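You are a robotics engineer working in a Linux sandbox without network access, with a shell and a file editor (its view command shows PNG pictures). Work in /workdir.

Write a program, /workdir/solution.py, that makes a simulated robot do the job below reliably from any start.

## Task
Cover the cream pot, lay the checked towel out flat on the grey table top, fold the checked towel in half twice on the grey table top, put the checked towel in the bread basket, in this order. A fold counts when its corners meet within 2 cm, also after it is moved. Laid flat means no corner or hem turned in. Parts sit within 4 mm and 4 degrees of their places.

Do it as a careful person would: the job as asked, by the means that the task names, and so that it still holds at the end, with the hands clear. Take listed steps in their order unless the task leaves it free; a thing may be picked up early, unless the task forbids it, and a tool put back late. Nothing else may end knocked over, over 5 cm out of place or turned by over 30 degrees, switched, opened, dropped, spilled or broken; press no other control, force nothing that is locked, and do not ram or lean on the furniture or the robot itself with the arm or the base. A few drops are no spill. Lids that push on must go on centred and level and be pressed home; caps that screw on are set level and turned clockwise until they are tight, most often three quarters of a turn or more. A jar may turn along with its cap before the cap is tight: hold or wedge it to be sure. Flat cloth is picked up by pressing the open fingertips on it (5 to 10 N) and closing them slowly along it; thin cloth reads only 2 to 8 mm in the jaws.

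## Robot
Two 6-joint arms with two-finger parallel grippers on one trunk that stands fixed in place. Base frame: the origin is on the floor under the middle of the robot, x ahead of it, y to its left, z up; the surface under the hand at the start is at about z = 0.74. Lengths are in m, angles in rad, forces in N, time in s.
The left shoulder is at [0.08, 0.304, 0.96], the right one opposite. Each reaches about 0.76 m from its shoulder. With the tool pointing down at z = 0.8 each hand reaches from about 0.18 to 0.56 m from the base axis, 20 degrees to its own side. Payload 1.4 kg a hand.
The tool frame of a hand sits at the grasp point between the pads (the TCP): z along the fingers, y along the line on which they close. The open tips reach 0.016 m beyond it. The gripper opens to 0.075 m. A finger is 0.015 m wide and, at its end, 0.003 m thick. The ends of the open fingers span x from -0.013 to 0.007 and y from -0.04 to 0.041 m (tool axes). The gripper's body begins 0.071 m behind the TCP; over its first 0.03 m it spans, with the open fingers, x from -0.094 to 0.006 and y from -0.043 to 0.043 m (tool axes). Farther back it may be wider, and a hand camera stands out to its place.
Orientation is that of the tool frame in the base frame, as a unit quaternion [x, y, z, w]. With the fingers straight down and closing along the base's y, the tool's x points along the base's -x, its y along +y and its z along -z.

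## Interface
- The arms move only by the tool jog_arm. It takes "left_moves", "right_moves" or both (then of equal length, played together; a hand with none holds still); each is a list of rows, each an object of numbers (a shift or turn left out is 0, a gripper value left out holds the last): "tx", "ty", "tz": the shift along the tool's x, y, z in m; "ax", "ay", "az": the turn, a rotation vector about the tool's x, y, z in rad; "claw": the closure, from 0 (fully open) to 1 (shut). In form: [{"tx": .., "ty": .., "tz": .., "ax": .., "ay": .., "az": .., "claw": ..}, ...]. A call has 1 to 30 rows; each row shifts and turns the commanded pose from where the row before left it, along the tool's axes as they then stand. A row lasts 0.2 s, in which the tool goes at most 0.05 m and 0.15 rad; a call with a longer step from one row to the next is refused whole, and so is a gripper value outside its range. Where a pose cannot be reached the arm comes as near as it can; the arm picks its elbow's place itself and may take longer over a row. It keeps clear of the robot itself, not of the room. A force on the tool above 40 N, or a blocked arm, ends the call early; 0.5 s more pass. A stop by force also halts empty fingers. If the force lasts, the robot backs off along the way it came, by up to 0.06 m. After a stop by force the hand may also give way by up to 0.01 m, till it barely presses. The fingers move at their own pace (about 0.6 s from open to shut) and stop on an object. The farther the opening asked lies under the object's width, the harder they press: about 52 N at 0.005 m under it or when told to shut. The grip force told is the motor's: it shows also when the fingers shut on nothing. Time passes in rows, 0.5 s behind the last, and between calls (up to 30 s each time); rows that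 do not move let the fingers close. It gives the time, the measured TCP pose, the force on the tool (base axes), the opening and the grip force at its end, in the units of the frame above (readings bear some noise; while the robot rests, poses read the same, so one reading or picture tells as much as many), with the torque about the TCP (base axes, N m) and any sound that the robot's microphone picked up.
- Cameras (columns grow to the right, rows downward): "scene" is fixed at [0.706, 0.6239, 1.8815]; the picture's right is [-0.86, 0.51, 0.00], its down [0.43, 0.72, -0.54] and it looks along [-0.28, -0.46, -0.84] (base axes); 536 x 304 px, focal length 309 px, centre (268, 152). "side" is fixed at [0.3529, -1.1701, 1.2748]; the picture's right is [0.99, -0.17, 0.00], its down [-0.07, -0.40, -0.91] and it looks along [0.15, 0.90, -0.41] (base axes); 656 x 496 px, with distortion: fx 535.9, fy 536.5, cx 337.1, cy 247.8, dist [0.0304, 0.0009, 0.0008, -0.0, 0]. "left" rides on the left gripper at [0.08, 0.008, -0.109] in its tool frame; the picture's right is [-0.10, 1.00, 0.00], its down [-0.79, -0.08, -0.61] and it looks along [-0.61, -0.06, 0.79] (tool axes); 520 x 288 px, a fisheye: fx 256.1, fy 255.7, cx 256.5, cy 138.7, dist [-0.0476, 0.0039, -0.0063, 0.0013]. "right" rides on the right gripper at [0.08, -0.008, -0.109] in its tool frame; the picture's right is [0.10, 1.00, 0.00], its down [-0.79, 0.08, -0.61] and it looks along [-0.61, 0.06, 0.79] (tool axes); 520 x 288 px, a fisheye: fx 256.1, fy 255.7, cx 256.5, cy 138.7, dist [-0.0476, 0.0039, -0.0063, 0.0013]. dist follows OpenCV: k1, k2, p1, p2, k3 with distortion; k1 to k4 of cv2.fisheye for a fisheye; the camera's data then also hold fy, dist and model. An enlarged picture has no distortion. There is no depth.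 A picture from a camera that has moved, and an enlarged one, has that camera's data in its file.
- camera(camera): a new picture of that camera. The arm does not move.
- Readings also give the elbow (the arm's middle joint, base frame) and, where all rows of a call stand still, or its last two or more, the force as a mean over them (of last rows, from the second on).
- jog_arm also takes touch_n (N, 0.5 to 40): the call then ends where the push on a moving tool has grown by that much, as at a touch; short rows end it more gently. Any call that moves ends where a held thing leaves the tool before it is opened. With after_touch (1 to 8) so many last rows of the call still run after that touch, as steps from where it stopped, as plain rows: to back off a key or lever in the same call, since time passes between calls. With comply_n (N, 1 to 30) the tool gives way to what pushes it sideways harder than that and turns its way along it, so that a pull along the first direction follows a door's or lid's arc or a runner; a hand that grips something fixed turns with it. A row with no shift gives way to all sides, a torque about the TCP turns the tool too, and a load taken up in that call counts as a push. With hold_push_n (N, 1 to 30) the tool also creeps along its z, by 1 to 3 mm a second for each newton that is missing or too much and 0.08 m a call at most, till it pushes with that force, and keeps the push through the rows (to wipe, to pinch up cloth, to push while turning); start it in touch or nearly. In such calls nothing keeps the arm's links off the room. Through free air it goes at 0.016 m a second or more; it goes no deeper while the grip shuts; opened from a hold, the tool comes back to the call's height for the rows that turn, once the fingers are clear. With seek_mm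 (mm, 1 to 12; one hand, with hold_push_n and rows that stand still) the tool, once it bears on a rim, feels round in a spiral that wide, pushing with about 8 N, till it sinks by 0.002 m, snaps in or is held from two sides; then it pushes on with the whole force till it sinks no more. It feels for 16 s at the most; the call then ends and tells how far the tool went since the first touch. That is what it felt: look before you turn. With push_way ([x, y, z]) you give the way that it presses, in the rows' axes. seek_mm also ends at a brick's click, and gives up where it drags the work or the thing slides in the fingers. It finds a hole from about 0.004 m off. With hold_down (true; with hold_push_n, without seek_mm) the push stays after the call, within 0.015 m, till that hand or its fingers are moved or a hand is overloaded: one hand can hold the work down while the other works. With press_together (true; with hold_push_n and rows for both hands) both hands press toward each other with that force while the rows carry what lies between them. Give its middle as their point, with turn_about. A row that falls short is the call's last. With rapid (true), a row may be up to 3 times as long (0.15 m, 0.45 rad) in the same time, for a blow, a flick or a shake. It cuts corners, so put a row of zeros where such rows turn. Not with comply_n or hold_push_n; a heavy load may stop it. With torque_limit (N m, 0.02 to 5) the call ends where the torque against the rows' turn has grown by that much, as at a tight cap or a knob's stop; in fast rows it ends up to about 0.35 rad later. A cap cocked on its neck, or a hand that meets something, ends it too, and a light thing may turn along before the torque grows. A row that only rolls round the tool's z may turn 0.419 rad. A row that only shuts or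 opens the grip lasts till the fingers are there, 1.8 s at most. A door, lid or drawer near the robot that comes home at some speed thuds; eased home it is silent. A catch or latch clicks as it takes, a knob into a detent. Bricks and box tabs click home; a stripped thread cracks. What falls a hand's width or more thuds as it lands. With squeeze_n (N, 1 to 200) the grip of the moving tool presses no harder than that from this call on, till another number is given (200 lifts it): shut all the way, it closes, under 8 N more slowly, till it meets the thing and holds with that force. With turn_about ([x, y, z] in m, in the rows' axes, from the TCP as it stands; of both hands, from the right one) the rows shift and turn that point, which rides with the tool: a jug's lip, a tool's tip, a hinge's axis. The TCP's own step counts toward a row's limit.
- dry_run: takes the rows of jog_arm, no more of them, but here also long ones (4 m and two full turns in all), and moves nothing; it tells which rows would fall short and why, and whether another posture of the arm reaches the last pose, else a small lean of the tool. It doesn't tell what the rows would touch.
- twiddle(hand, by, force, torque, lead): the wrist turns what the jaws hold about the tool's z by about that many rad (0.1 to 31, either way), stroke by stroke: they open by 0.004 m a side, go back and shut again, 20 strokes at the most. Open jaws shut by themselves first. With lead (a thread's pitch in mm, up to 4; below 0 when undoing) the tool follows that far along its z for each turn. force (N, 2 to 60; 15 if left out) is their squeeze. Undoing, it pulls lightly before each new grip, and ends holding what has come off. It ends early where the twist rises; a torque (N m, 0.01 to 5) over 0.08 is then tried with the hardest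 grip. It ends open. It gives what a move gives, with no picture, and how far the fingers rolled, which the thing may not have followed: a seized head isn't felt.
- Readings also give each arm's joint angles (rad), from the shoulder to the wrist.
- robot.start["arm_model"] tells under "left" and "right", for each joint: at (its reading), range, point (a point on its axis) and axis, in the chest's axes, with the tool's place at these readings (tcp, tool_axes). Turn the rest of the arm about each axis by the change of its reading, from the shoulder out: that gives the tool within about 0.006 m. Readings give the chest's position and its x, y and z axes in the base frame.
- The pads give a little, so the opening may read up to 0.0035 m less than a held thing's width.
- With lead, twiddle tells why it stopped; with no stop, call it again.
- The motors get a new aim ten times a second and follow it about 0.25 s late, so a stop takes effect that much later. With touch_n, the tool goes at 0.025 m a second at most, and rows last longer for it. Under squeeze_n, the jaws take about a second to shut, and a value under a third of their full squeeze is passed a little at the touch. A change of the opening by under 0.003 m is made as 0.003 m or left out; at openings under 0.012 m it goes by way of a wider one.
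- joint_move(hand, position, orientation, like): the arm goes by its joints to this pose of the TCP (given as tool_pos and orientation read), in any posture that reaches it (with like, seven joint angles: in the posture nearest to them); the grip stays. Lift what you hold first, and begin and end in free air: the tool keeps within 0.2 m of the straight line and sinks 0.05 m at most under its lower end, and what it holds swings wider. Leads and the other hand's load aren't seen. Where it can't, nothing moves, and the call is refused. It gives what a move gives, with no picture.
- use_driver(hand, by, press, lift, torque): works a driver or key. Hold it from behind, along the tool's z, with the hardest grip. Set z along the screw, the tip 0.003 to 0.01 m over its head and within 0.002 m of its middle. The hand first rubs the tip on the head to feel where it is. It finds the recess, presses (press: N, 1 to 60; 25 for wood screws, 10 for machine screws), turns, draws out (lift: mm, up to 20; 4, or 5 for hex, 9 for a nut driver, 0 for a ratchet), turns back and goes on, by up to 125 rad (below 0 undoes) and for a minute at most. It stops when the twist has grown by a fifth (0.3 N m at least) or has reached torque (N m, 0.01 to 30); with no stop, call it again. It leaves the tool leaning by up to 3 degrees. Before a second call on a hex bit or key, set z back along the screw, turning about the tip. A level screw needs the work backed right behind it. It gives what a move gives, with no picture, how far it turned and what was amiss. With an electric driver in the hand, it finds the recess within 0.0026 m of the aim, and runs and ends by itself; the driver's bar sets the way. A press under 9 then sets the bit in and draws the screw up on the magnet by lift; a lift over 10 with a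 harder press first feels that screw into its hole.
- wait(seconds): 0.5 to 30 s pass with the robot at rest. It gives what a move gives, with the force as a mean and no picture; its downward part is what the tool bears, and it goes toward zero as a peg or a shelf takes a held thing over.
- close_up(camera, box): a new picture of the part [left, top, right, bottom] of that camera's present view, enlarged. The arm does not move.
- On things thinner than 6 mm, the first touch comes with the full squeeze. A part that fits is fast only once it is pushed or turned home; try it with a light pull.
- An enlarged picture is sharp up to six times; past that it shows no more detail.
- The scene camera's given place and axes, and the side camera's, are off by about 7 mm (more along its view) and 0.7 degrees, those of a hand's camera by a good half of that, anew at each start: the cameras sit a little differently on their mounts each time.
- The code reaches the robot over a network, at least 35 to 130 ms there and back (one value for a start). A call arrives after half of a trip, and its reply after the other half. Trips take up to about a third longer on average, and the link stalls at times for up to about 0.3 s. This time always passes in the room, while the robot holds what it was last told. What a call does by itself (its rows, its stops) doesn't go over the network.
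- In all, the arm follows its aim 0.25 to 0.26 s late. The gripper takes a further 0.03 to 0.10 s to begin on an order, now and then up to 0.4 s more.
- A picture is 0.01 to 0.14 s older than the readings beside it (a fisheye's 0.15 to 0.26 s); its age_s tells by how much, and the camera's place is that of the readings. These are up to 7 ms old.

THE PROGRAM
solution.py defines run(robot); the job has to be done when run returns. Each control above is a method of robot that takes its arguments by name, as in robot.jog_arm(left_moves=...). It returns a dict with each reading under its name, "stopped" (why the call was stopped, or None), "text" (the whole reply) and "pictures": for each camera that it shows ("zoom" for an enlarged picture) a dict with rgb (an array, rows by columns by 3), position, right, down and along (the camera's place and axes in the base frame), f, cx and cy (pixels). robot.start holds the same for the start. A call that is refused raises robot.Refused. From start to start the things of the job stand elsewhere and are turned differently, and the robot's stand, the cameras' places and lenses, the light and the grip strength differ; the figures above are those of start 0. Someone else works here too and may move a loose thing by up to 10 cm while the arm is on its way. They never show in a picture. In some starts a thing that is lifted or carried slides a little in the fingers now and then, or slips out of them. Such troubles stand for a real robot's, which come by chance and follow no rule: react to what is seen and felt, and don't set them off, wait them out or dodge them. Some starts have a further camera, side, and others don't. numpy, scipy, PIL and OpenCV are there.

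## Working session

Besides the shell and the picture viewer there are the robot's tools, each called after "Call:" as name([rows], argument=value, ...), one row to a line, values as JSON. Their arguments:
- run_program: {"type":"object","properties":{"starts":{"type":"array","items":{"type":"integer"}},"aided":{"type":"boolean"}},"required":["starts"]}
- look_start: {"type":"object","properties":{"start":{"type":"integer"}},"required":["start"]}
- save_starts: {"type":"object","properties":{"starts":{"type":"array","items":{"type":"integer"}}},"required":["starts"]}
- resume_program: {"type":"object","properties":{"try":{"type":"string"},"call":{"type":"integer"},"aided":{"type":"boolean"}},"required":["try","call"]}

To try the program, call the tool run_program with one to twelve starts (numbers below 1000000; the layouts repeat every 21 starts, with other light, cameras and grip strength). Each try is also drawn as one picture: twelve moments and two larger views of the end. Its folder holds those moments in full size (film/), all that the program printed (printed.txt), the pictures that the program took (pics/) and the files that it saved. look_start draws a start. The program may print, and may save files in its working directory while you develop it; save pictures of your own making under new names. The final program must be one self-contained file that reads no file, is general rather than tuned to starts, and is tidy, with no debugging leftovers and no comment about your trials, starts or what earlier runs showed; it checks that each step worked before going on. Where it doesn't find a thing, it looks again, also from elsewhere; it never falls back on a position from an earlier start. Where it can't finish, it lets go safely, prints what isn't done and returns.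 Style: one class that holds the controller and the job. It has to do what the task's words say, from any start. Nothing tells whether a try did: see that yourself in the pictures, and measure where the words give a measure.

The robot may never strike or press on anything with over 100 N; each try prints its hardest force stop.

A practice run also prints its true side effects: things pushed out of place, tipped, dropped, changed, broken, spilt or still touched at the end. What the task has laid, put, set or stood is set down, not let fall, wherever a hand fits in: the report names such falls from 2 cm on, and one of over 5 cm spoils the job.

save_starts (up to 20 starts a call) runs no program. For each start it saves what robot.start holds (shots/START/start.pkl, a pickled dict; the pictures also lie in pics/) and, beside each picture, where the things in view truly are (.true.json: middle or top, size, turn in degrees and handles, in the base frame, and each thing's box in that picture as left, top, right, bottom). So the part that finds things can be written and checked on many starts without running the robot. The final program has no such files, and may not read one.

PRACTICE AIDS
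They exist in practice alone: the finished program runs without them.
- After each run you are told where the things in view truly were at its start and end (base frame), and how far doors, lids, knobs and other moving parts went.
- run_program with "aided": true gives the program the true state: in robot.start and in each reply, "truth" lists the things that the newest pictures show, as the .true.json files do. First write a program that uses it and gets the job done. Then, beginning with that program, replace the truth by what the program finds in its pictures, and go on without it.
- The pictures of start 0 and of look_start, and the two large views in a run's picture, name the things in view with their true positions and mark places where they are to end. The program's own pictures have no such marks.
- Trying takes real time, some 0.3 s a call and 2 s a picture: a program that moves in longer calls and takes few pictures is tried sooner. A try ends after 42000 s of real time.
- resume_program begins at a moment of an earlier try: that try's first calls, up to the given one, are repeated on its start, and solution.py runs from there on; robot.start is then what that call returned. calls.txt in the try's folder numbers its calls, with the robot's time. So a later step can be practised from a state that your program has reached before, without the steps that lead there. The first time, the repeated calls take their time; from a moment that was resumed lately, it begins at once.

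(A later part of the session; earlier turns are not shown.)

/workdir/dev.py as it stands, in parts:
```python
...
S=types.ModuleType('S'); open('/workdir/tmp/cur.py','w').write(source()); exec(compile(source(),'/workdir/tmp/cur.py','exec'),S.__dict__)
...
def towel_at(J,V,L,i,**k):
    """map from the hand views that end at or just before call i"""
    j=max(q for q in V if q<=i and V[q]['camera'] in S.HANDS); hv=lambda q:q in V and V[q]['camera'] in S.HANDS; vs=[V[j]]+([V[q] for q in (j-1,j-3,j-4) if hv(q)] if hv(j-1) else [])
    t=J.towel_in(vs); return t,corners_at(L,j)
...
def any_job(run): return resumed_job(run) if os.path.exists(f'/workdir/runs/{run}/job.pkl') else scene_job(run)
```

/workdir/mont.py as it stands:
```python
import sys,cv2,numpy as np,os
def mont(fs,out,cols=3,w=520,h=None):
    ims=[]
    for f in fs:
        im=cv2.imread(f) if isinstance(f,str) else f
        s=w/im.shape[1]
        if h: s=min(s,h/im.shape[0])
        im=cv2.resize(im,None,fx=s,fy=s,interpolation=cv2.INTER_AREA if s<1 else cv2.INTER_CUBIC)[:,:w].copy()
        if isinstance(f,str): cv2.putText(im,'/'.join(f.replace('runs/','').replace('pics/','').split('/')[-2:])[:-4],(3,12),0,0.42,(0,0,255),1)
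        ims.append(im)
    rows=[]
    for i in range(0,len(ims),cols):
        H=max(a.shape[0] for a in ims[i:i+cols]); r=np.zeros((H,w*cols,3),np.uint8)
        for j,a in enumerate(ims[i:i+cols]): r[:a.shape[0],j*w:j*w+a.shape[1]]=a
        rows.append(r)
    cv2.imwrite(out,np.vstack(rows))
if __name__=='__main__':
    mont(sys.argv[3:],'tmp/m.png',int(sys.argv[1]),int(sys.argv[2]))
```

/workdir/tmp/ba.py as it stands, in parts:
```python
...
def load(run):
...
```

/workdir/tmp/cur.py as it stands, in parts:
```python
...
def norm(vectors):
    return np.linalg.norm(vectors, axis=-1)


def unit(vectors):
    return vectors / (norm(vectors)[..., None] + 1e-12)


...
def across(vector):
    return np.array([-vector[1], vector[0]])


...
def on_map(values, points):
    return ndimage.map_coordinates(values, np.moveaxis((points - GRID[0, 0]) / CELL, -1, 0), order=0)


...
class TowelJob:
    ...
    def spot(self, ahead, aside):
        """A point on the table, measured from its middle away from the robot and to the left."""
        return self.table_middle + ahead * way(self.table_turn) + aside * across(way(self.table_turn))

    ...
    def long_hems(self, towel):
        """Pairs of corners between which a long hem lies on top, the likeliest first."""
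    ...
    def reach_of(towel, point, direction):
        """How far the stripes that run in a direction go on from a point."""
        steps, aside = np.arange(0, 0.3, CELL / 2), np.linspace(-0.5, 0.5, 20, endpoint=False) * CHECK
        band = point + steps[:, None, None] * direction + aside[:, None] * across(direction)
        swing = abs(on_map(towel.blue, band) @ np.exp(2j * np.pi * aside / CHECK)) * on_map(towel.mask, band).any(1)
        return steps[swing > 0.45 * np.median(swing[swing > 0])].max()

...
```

```bash
cd /workdir; cat > tmp/ph2.py <<'EOF'
import sys,re,glob; sys.path.insert(0,'.')
from dev import *
D=[]
for run in sorted(sum((glob.glob('runs/%s_start*'%r) for r in sys.argv[1:]),[])):
    name=run.split('/')[1]
    if not os.path.exists(run+'/out.txt') or 'flat?' not in open(run+'/out.txt').read(): continue
    try: J,V,L=any_job(name)
    except Exception as e: print(name,e); continue
    if J.board is None: J.board=np.r_[J.spot(.05,.355),J.table_turn]
    for l in open(run+'/out.txt'):
        m=re.match(r'\[(\d+) .*?\] flat\? ([\d.]+)',l)
        if m and float(m[2])>.45:
            i=int(m[1])
            try: t,C=towel_at(J,V,L,i)
            except Exception: continue
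            for hem in J.long_hems(t):
                ids=[int(S.norm(C[:,:2]-hem.corners[h].tip).argmin()) for h in S.HANDS]; d=[round(1000*S.norm(C[:,:2]-hem.corners[h].tip).min()) for h in S.HANDS]
                if max(d)<16 and sorted(ids) in([0,1],[2,3]):
                    D.append((name,i,types.SimpleNamespace(mask=t.mask,blue=t.blue.astype(np.float16),area=t.area),hem,ids))
pickle.dump(D,open('tmp/hems.pkl','wb')); print(len(D)); import collections; print(collections.Counter((tuple(d[4]),bool(d[3].far)) for d in D))
EOF
export OMP_NUM_THREADS=1; ls runs | cut -c1-3 | uniq -c | awk '$1>3' | tr '\n' ' '; time python3 tmp/ph2.py 061 046 038 034 033 028 2>&1 | tail
```

```text
      6 006       8 007       8 009      12 010      12 013      12 014      12 015      12 016      12 024      12 028      12 034      12 061 184
Counter({((2, 3), True): 64, ((1, 0), True): 54, ((1, 0), False): 27, ((2, 3), False): 20, ((3, 2), True): 9, ((0, 1), False): 5, ((0, 1), True): 4, ((3, 2), False): 1})
real	1m40.003s
user	1m38.307s
sys	0m2.434s
```

```bash
cd /workdir; cat > tmp/ph3.py <<'EOF'
import sys; sys.path.insert(0,'.')
from dev import *
D=pickle.load(open('tmp/hems.pkl','rb')); J=S.TowelJob; CH=S.CHECK
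def prof(t,hem,n=15):
    L,R=hem.corners['left'].tip,hem.corners['right'].tip; along=S.unit(L-R)
    inward=S.across(along)*np.sign(S.across(along)@(hem.corners['left'].inward+hem.corners['right'].inward)); P=[]
    for p in np.linspace(L-.03*along,R+.03*along,n)+.04*inward:
        try: e=p-J.reach_of(t,p,-inward)*inward
        except ValueError: continue
        st=np.arange(-.01,.07,.002); band=e+st[:,None,None]*inward+np.linspace(-.5,.5,20,endpoint=False)[:,None]*CH*along
        P.append(S.on_map(t.blue,band).mean(1))
    return np.array(P),st
R=[]
for name,i,t,hem,ids in D:
    t.blue=t.blue.astype(np.float32); P,st=prof(t,hem); R.append((P,1 in ids,t.area,hem.far,name,i))
np.set_printoptions(precision=2,linewidth=250)
for k in (True,False): print(k,(np.mean([r[0].mean(0) for r in R if r[1]==k],0)*100).round().astype(int))
print((st*1000).round().astype(int))
for lo in (0,.004,.008,.012):
    w=(st>=lo-1e-9)&(st<lo+CH); z=np.array([((r[0][:,w]-r[0][:,w].mean(1,keepdims=True))@np.exp(-2j*np.pi*st[w]/CH)).mean() for r in R]); y=np.array([r[1] for r in R])
    a,b=z[y].mean(),z[~y].mean(); d=S.unit(np.array([(a-b).real,(a-b).imag])); s=(z*np.conj(complex(*d))).real
    print(lo,np.angle(a).round(2),np.angle(b).round(2),'dir',np.angle(a-b).round(2),np.sort(s[y])[:6],np.sort(s[~y])[-6:],np.median(s[y]).round(2),np.median(s[~y]).round(2))
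for a in range(5,20):
  best=max(((np.mean([(np.median(r[0][:,a]-r[0][:,b])>0)==r[1] for r in R]),b) for b in range(5,35) if b!=a),key=lambda q:abs(q[0]-.5)); print(round(st[a]*1000),round(st[best[1]]*1000),round(best[0],3),end=' | ')
EOF
export OMP_NUM_THREADS=1; time python3 tmp/ph3.py
```

```text
True [-3 -3 -2 -1 -1 -1  0  2  5 11 18 24 27 29 28 25 20 14  8  4  2  1  1  1  1  1  2  4  7 12 18 23 26 27 26 23 18 13  7  4]
False [-3 -2 -1  1  3  9 16 22 25 23 17 10  5  2  1  0  0  0  0  1  2  4  9 15 21 26 28 28 26 21 15  9  4  2  1  0  0  1  1  2]
[-10  -8  -6  -4  -2   0   2   4   6   8  10  12  14  16  18  20  22  24  26  28  30  32  34  36  38  40  42  44  46  48  50  52  54  56  58  60  62  64  66  68]
0 -2.65 -0.63 dir -3.12 [-0.26 -0.19 -0.07  0.03  0.04  0.37] [-0.14 -0.11  0.01  0.06  0.26  0.85] 1.48 -0.98
0.004 -2.64 -0.55 dir 3.13 [-0.59 -0.27 -0.12 -0.11 -0.03  0.35] [-0.35 -0.14 -0.13 -0.1   0.18  0.76] 1.4 -1.27
0.008 -2.61 -0.58 dir 3.11 [-0.71 -0.3  -0.16 -0.    0.    0.24] [-0.39 -0.18 -0.1  -0.08  0.16  0.75] 1.35 -1.34
0.012 -2.6 -0.56 dir 3.13 [-0.75 -0.25 -0.18  0.01  0.04  0.23] [-0.37 -0.16 -0.05 -0.05  0.13  0.74] 1.37 -1.3
0 22 0.022 | 2 20 0.022 | 4 12 0.027 | 6 18 0.027 | 8 10 0.033 | 10 6 0.967 | 12 4 0.973 | 14 4 0.967 | 16 46 0.973 | 18 6 0.973 | 20 2 0.978 | 22 0 0.978 | 24 0 0.973 | 26 0 0.962 | 28 36 0.962 | 
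real	0m3.803s
user	0m3.320s
sys	0m0.406s
```

```bash
cd /workdir; cat > tmp/ph4.py <<'EOF'
import sys; sys.path.insert(0,'.')
from dev import *
D=pickle.load(open('tmp/hems.pkl','rb')); CH=S.CHECK
def f(t,hem,a,b):
    L,R=hem.corners['left'].tip,hem.corners['right'].tip; along=S.unit(L-R)
    inward=S.across(along)*np.sign(S.across(along)@(hem.corners['left'].inward+hem.corners['right'].inward))
    line=np.linspace(L,R,120)-.03*inward
    edge=line+np.outer(S.CELL*S.on_map(t.mask,line[:,None]+np.outer(np.arange(50)*S.CELL,inward)).argmax(1),inward)
    return (S.on_map(t.blue,edge+b*inward)-S.on_map(t.blue,edge+a*inward)).mean()
for d in D: d[2].blue=d[2].blue.astype(np.float32)
y=np.array([1 in d[4] for d in D])
for a,b in ((0,.02),(.002,.022),(.004,.02),(.004,.024),(.006,.024),(.006,.02)):
    s=np.array([f(d[2],d[3],a,b) for d in D]); print(a,b,((s>0)==y).mean().round(3),np.sort(s[y])[:5].round(2),np.sort(s[~y])[-5:].round(2),np.median(s[y]).round(2),np.median(s[~y]).round(2))
s=np.array([f(d[2],d[3],.004,.022) for d in D]); print([(d[0],d[1],round(d[2].area,2),d[3].far,d[3].clean,round(v,2)) for d,v,k in zip(D,s,y) if (v>0)!=k])
EOF
export OMP_NUM_THREADS=1; time python3 tmp/ph4.py
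```

```text
0 0.02 0.935 [-0.08 -0.02  0.03  0.05  0.06] [0.08 0.08 0.09 0.15 0.23] 0.26 -0.1
0.002 0.022 0.946 [-0.16 -0.02 -0.   -0.    0.01] [0.03 0.04 0.08 0.13 0.22] 0.18 -0.17
0.004 0.02 0.967 [-0.16 -0.06  0.    0.02  0.02] [-0.    0.    0.05  0.11  0.2 ] 0.23 -0.24
0.004 0.024 0.94 [-0.22 -0.08 -0.07 -0.07 -0.07] [-0.01 -0.01  0.08  0.09  0.2 ] 0.09 -0.24
0.006 0.024 0.848 [-0.24 -0.13 -0.12 -0.11 -0.1 ] [-0.03 -0.01  0.08  0.08  0.19] 0.05 -0.27
0.006 0.02 0.946 [-0.18 -0.09 -0.03 -0.03 -0.02] [-0.03 -0.    0.05  0.09  0.19] 0.18 -0.27
[('028_start84', 244, np.float64(0.53), np.False_, np.False_, np.float32(-0.0)), ('028_start84', 274, np.float64(0.59), np.True_, np.False_, np.float32(0.11)), ('028_start86', 141, np.float64(0.77), np.True_, np.True_, np.float32(0.2)), ('028_start86', 278, np.float64(0.7), np.True_, np.True_, np.float32(-0.03)), ('028_start89', 247, np.float64(1.0), np.False_, np.False_, np.float32(-0.19)), ('034_start111', 146, np.float64(0.71), np.False_, np.False_, np.float32(-0.07)), ('034_start114', 196, np.float64(0.73), np.True_, np.False_, np.float32(-0.03)), ('034_start123', 331, np.float64(0.66), np.True_, np.True_, np.float32(0.07)), ('061_start133', 257, np.float64(0.76), np.True_, np.True_, np.float32(-0.02))]
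real	0m1.379s
user	0m1.033s
sys	0m0.330s
```

```bash
cd /workdir; sed -n '/DONE/,$p' runs/061_start131/out.txt | cut -c1-200 | head -40; sed -n '/DONE/,$p' runs/061_start146/out.txt | cut -c1-200 | head -40; sed -n '/DONE/,$p' runs/061_start141/out.txt | cut -c1-200 | head -30; cat tmp/p4.py
```

```text
[291 417s 3386r] DONE
[291 417s 3386r] COVERED
[305 438s 3444r] laid
[306 438s 3446r]  towel [[0.539, -0.618, 0.75], [0.541, -0.606, 0.75], [0.541, -0.611, 0.751], [0.531, -0.618, 0.747]] 0.27 0.76
[306 438s 3446r] flat? 0.279 [0.31  0.086 0.297 0.102] [0.005 0.011 0.01  0.013] [-0.028 -0.03  -0.274 -0.256]
[306 438s 3446r]   TRUE sides [ 9. 12.  5. 13.] z [10. 10. 11.  7.] x [-37. -35. -35. -45.]
[306 438s 3446r] ROUND 0.28 [] []
[314 454s 3606r] pinched {'right': 0.0038}
[318 466s 3806r] shot tail
[319 466s 3811r]  towel [[0.505, -0.226, 0.741], [0.52, -0.268, 0.741], [0.507, -0.286, 0.743], [0.479, -0.207, 0.741]] 0.12 0.858
[321 468s 3840r] setting right
[321 468s 3840r] right [ 0.405 -0.252  0.769]
[326 476s 3880r] corner left [ 0.516 -0.22 ] -0.75
[326 476s 3880r] TROUBLE the towel lies out of reach
[327 476s 3883r]  towel [[0.51, -0.21, 0.741], [0.532, -0.267, 0.742], [0.519, -0.276, 0.742], [0.473, -0.197, 0.741]] 0.15 0.796
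[336 488s 3915r] laid
[337 488s 3916r]  towel [[0.51, -0.21, 0.741], [0.532, -0.267, 0.742], [0.519, -0.276, 0.742], [0.473, -0.197, 0.741]] 0.15 0.796
[337 488s 3916r] flat? 0.115 [0.391 0.096 0.414 0.158] [0.003 0.019 0.048 0.073] [-0.065 -0.033 -0.267 -0.235]
[337 488s 3916r]   TRUE sides [39. 61. 16. 91.] z [1. 2. 2. 1.] x [ -65.  -43.  -56. -102.]
[337 488s 3916r] ROUND 0.11 [] [np.float64(-0.81), np.float64(-0.09), np.float64(-1.07), np.float64(0.52)]
[345 503s 4029r] pinched {'right': 0.008}
[349 514s 4171r] shot tail
[350 514s 4175r]  towel [[0.455, -0.257, 0.831], [0.497, -0.285, 0.799], [0.496, -0.336, 0.807], [0.427, -0.301, 0.794]] 0.1 0.875
[352 516s 4205r] setting right
[352 516s 4205r] right [ 0.405 -0.251  0.769]
[355 520s 4234r] TROUBLE the towel lies out of reach
[356 520s 4236r]  towel [[0.467, -0.199, 0.741], [0.495, -0.253, 0.741], [0.517, -0.283, 0.741], [0.426, -0.258, 0.741]] 0.17 0.799
[365 530s 4265r] laid
[366 530s 4267r]  towel [[0.467, -0.199, 0.741], [0.495, -0.253, 0.741], [0.517, -0.283, 0.741], [0.426, -0.258, 0.741]] 0.17 0.799
[366 530s 4267r] flat? 0.112 [0.376 0.104 0.448 0.136] [0.008 0.014 0.048 0.061] [-0.099 -0.057 -0.283 -0.287]
[366 530s 4267r]   TRUE sides [72. 61. 37. 94.] z [1. 1. 1. 1.] x [-108.  -80.  -58. -149.]
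[366 530s 4267r] ROUND 0.11 [] [np.float64(-0.8), np.float64(-0.13), np.float64(-0.21), np.float64(-0.8)]
[374 545s 4393r] pinched {'right': 0.0084}
[378 556s 4595r] shot tail
[379 556s 4600r]  towel [[0.487, -0.269, 0.804], [0.504, -0.323, 0.81], [0.521, -0.334, 0.813], [0.443, -0.3, 0.83]] 0.09 0.886
[381 558s 4625r] setting right
[381 558s 4625r] right [ 0.403 -0.252  0.769]
[384 563s 4656r] TROUBLE the towel lies out of reach
[385 563s 4658r]  towel [[0.493, -0.209, 0.741], [0.515, -0.272, 0.741], [0.535, -0.275, 0.741], [0.438, -0.242, 0.741]] 0.16 0.801
[394 572s 4684r] laid
[289 426s 3421r] DONE
[289 426s 3421r] COVERED
[303 448s 3484r] laid
[304 448s 3485r]  towel [[0.527, -0.538, 0.747], [0.53, -0.522, 0.751], [0.525, -0.53, 0.755], [0.519, -0.54, 0.746]] 0.27 0.764
[304 448s 3485r] flat? 0.287 [0.302 0.086 0.3   0.094] [0.008 0.007 0.013 0.012] [-0.045 -0.047 -0.291 -0.281]
[304 448s 3485r]   TRUE sides [ 8. 17. 10. 15.] z [ 7. 11. 15.  6.] x [-42. -39. -44. -50.]
[304 448s 3485r] ROUND 0.29 [] []
[312 461s 3597r] pinched {'right': 0.0062}
[316 472s 3778r] shot tail
[317 472s 3783r]  towel [[0.496, -0.23, 0.747], [0.51, -0.288, 0.741], [0.517, -0.298, 0.741], [0.482, -0.22, 0.75]] 0.11 0.857
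[319 474s 3813r] setting right
[319 474s 3813r] right [ 0.405 -0.173  0.769]
[324 483s 3854r] corner left [ 0.33  -0.208] 0
[330 496s 3987r] pinched {'left': 0.0043}
[335 508s 4118r] shot tail
[336 508s 4121r]  towel [[0.367, 0.321, 0.741], [0.398, 0.361, 0.741], [0.409, 0.343, 0.743], [0.358, 0.303, 0.741]] 0.08 0.963
[336 508s 4121r] TROUBLE the towel lies out of reach
[337 508s 4126r]  towel [[0.367, 0.321, 0.741], [0.398, 0.361, 0.741], [0.409, 0.343, 0.743], [0.358, 0.303, 0.741]] 0.08 0.963
[343 523s 4305r] setting left
[343 523s 4305r] left [0.407 0.301 0.768]
[352 533s 4369r] laid
[353 533s 4371r]  towel [[0.368, 0.314, 0.741], [0.389, 0.369, 0.741], [0.421, 0.386, 0.748], [0.365, 0.297, 0.741]] 0.14 0.804
[353 533s 4371r] flat? 0.151 [0.32  0.204 0.352 0.2  ] [0.053 0.049 0.03  0.014] [-0.158 -0.144 -0.27  -0.281]
[353 533s 4371r]   TRUE sides [ 17.  59.  37. 105.] z [1. 1. 8. 1.] x [-211. -191. -159. -214.]
[353 533s 4371r] ROUND 0.15 [] [np.float64(-0.18), np.float64(-0.0), np.float64(0.51), np.float64(-0.12)]
[361 550s 4504r] pinched {'left': 0.0078}
[365 561s 4628r] shot tail
[366 561s 4631r]  towel [[0.411, 0.304, 0.809], [0.449, 0.3, 0.845], [0.465, 0.314, 0.828], [0.414, 0.29, 0.79]] 0.16 0.863
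[368 563s 4653r] setting left
[368 563s 4653r] left [0.409 0.3   0.77 ]
[373 572s 4697r] corner right [0.456 0.184] 0
[379 583s 4839r] pinched {'right': 0.0025}
[384 595s 4972r] shot tail
[385 595s 4975r]  towel [[0.377, -0.161, 0.751], [0.431, -0.056, 0.741], [0.401, -0.328, 0.768], [0.378, -0.204, 0.754]] 0.21 0.952
[387 600s 5033r] corner left [ 0.438 -0.074] 0.52
[393 612s 5231r] pinched {'left': 0.0027}
[395 620s 5335r] !! stopped: stopped in row 7 (right hand): the force on the tool changed by as much as was asked; the commanded pose now lies on the row's line, as far along as t
[395 620s 5335r] stretched 0.358
[398 626s 5414r] setting left
[398 626s 5414r] left [0.551 0.347 0.77 ]
[302 436s 3430r] DONE
[302 436s 3430r] COVERED
[316 457s 3490r] laid
[317 457s 3491r]  towel [[0.396, -0.51, 0.75], [0.399, -0.5, 0.751], [0.396, -0.504, 0.753], [0.386, -0.513, 0.746]] 0.24 0.788
[317 457s 3491r] flat? 0.254 [0.303 0.103 0.322 0.088] [0.021 0.009 0.003 0.017] [-0.093 -0.113 -0.338 -0.335]
[317 457s 3491r]   TRUE sides [11. 10.  5. 15.] z [10. 11. 13.  6.] x [-115. -112. -115. -125.]
[317 457s 3491r] ROUND 0.25 [] []
[326 470s 3604r] pinched {'right': 0.0058}
[330 482s 3816r] shot tail
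[331 482s 3820r]  towel [[0.459, -0.242, 0.741], [0.476, -0.283, 0.741], [0.492, -0.284, 0.761], [0.414, -0.197, 0.741]] 0.11 0.865
[332 484s 3843r] setting right
[332 484s 3843r] right [ 0.352 -0.132  0.772]
[337 493s 3887r] corner left [ 0.342 -0.18 ] 0
[343 506s 4044r] pinched {'left': 0.0047}
[348 518s 4179r] shot tail
[349 518s 4183r]  towel [[0.32, 0.219, 0.742], [0.299, 0.33, 0.813], [0.305, 0.322, 0.813], [0.428, 0.197, 0.741]] 0.17 0.955
[351 522s 4225r] corner right [0.312 0.116] 0.15
[356 534s 4369r] pinched {'right': 0.0036}
[358 540s 4447r] !! stopped: stopped in row 4 (right hand): the force on the tool changed by as much as was asked; the commanded pose now lies on the row's line, as far along as t
[358 540s 4447r] stretched 0.293
[361 546s 4525r] setting right
[361 546s 4525r] right [0.455 0.013 0.769]
[365 552s 4582r] shot apex
[366 552s 4585r]  towel [[0.366, 0.059, 0.744], [0.388, 0.344, 0.741], [0.405, 0.319, 0.748], [0.41, 0.068, 0.741]] 0.25 0.803
[366 552s 4585r] TROUBLE the towel's corner is not in view
[367 552s 4586r]  towel [[0.366, 0.059, 0.744], [0.388, 0.344, 0.741], [0.405, 0.319, 0.748], [0.41, 0.068, 0.741]] 0.25 0.803
[377 567s 4638r] laid
[378 567s 4640r]  towel [[0.366, 0.059, 0.744], [0.388, 0.345, 0.741], [0.404, 0.32, 0.746], [0.41, 0.068, 0.741]] 0.27 0.792
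[378 567s 4640r] flat? 0.281 [0.143 0.211 0.165 0.195] [0.027 0.045 0.064 0.071] [-0.042  0.002 -0.115 -0.177]
[378 567s 4640r]   TRUE sides [ 45. 287.  30. 252.] z [4. 1. 6. 1.] x [-125.  -93.  -78.  -81.]
import sys; sys.path.insert(0,'.')
from dev import *
ims=[]; cols=int(sys.argv[2])
for a in sys.argv[3:]:
    s,ii=a.split(':'); J,V,L=any_job(f'{sys.argv[1]}_start{s}')
    for i in ii.split(','):
        try:
            t,C=towel_at(J,V,L,int(i)); ims.append(label(show_towel(t,pts=C),f'{s}:{i} a={t.area:.2f}'))
        except RuntimeError as e: print(s,i,e)
mont(ims,'tmp/m.png',cols,1560//cols)
```

```bash
cd /workdir; sed -n '/FLAT/,/FOLDED/p' runs/061_start143/out.txt | cut -c1-260; cat tmp/state.py; head -c 300 tmp/st.py; echo; cat tmp/g4.py
```

```text
[349 598s 5454r] FLAT
[349 598s 5454r] aim [0, -2, -3, -2, -1, -1, 3]
[356 606s 5485r] misses {'left': np.float64(-2.4), 'right': np.float64(-6.4)}
[363 612s 5567r] misses {'right': np.float64(0.8)}
[368 622s 5733r] pinched {'left': 0.0026, 'right': 0.0029}
[370 622s 5737r] RIDGE [0.0026, 0.0029] [array([0.426, 0.287, 0.752]), array([ 0.395, -0.154,  0.756])]
[370 622s 5737r]  towel [[0.255, -0.163, 0.741], [0.289, 0.309, 0.747], [0.575, 0.298, 0.741], [0.548, -0.165, 0.743]] 0.89 0.772
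[371 624s 5754r] shot2 lifted gaps [[0, -10, -1], [-16, -2, 0], [-35, -467, -4], [51, 459, 3]] at [[387, -168, 757], [422, 299, 761], [438, 301, 761], [387, -158, 758]] [[429, 287, 906], [399, -153, 907]]
[374 627s 5784r] shot2 hangs gaps [[-2, -9, -2], [-20, -2, 2], [14, -466, -5], [4, 459, 1]] at [[557, -184, 772], [543, 282, 777], [563, 284, 775], [559, -175, 774]] [[555, 267, 917], [554, -168, 917]]
[377 631s 5839r] shot2 down gaps [[-1, -7, -2], [-36, -2, 0], [37, -473, 3], [-2, 468, -5]] at [[480, -187, 744], [443, 286, 741], [479, 288, 741], [481, -180, 746]] [[333, 271, 763], [327, -169, 766]]
[378 632s 5849r] setting left right
[378 632s 5849r] left [0.328 0.272 0.762]
[378 632s 5849r] right [ 0.325 -0.17   0.762]
[386 639s 5881r] FOLDED 0.537 [17. 12.] WORST 36 GAP [[-1, -5, 0], [-36, -2, 0], [39, -471, 6], [-4, 468, -6]]
"""state.py RUN_START... -> tmp/st.py with the job's state for resumes (keyed by layout)"""
import sys; sys.path.insert(0,'.')
from dev import *
import base64,zlib
out={}
for run in sys.argv[1:]:
    L=log(run); res=os.path.exists(f'runs/{run}/start.pkl')
    if not os.path.exists(f'runs/{run}/job.pkl'): J,V,L=scene_job(run)
    st=dict(pickle.load(open(f'runs/{run}/start.pkl','rb')) if res else L[0][2]); st['pictures']={c:{**p,'rgb':p['rgb'].shape} for c,p in st['pictures'].items()}; st.pop('truth',None); st.pop('text',None)
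    f=f'runs/{run}/job.pkl'
    keys='joint_error base_error mount table_middle table_turn pot lid basket basket_edge board_edge centre'.split()
    d=pickle.load(open(f,'rb')) if os.path.exists(f) else {k:getattr(J,k) for k in keys}
    if not os.path.exists(f):
        import re; txt=open(f'runs/{run}/out.txt').read(); num=lambda k:np.array(re.findall(r'r\] '+k+r' \[([^\]]*)\]',txt)[-1].split(),float)
        t=num('table'); d.update(table_middle=t[:2],table_turn=t[2],basket=num('basket'))
    out[run]=(st,d,[(r['time_s'],list(r['left_tool_pos'])) for n,k,r in L if 'left_tool_pos' in r])
open('tmp/st.py','w').write('import base64,zlib\nSTATES=pickle.loads(zlib.decompress(base64.b64decode(%r)))\n'%base64.b64encode(zlib.compress(pickle.dumps(out))))
import base64,zlib
STATES=pickle.loads(zlib.decompress(base64.b64decode(b'eJztnXd8VFXz8CkhUlQQLCgWQBQQUEDEigdBXaQ3QRAIIVlIQkhCCr2k0TQKyiLYsCMooNKRcikCogLJJiGVkCUBsiSEJUgT0XfOmTv3zoZNkcfn+T2f55U/NMl+997Tz5yZOTPRXotiV1dR/6bbWiTc2LZjO5+ISN/wyHYd2tvkX26IiAwNC7P623oneEcGjrP6RNgsVfR/CTcFW0dH+kSGhgb7hIVG2I
def pairs(C): return [mm(C[a]-C[b]) for a,b in ((0,3),(1,2),(0,1),(2,3))]
def watch(J,R):
    base=J.note
    def note(*a):
        if a[0]=='folded':
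            towel=a[1]; C=fresh(J,R); R.say('FOLDED',round(towel.area,3),(a[2]*1000).round(1),'GAP',pairs(C),'OUT',mm(R.th['checked towel']['corners']))
            dev_zoom(J,'scene',at_height(towel.points.mean(0),.75),.27 if towel.area>.4 else .17); return
        if a[0]=='ridge':
            for h in a[1:]: J.look(h)
            R.say('RIDGE',[round(J.opening(h),4) for h in a[1:]],[J.fingertips(h) for h in a[1:]]); R.towel(); return
        if a[0]=='shot2':
            R.say(*a); H=[J.fingertips(h) for h in HANDS if J.holds(h)]
            if H:
                P=np.mean(H,0); P[2]=(P[2]+.74)/2
                for cam in ('side','scene'):
                    if cam in R.start['pictures']: dev_zoom(J,cam,P,.2)
            R.say('  gaps',pairs(fresh(J,R)),[J.fingertips(h) for h in HANDS if J.holds(h)]); return
        base(*a)
    J.note=note
def experiment(R):
    J,s=restore(R); watch(J,R)
    t=J.overlook(J.on_table(np.array([.4,0]))[1])
    if t.area>.7: t=J.fold_lengthwise(t)
    if t.area>.4: t=J.fold_across(t)
    if V.get('stop'): return
    J.put_in_basket(t)
```

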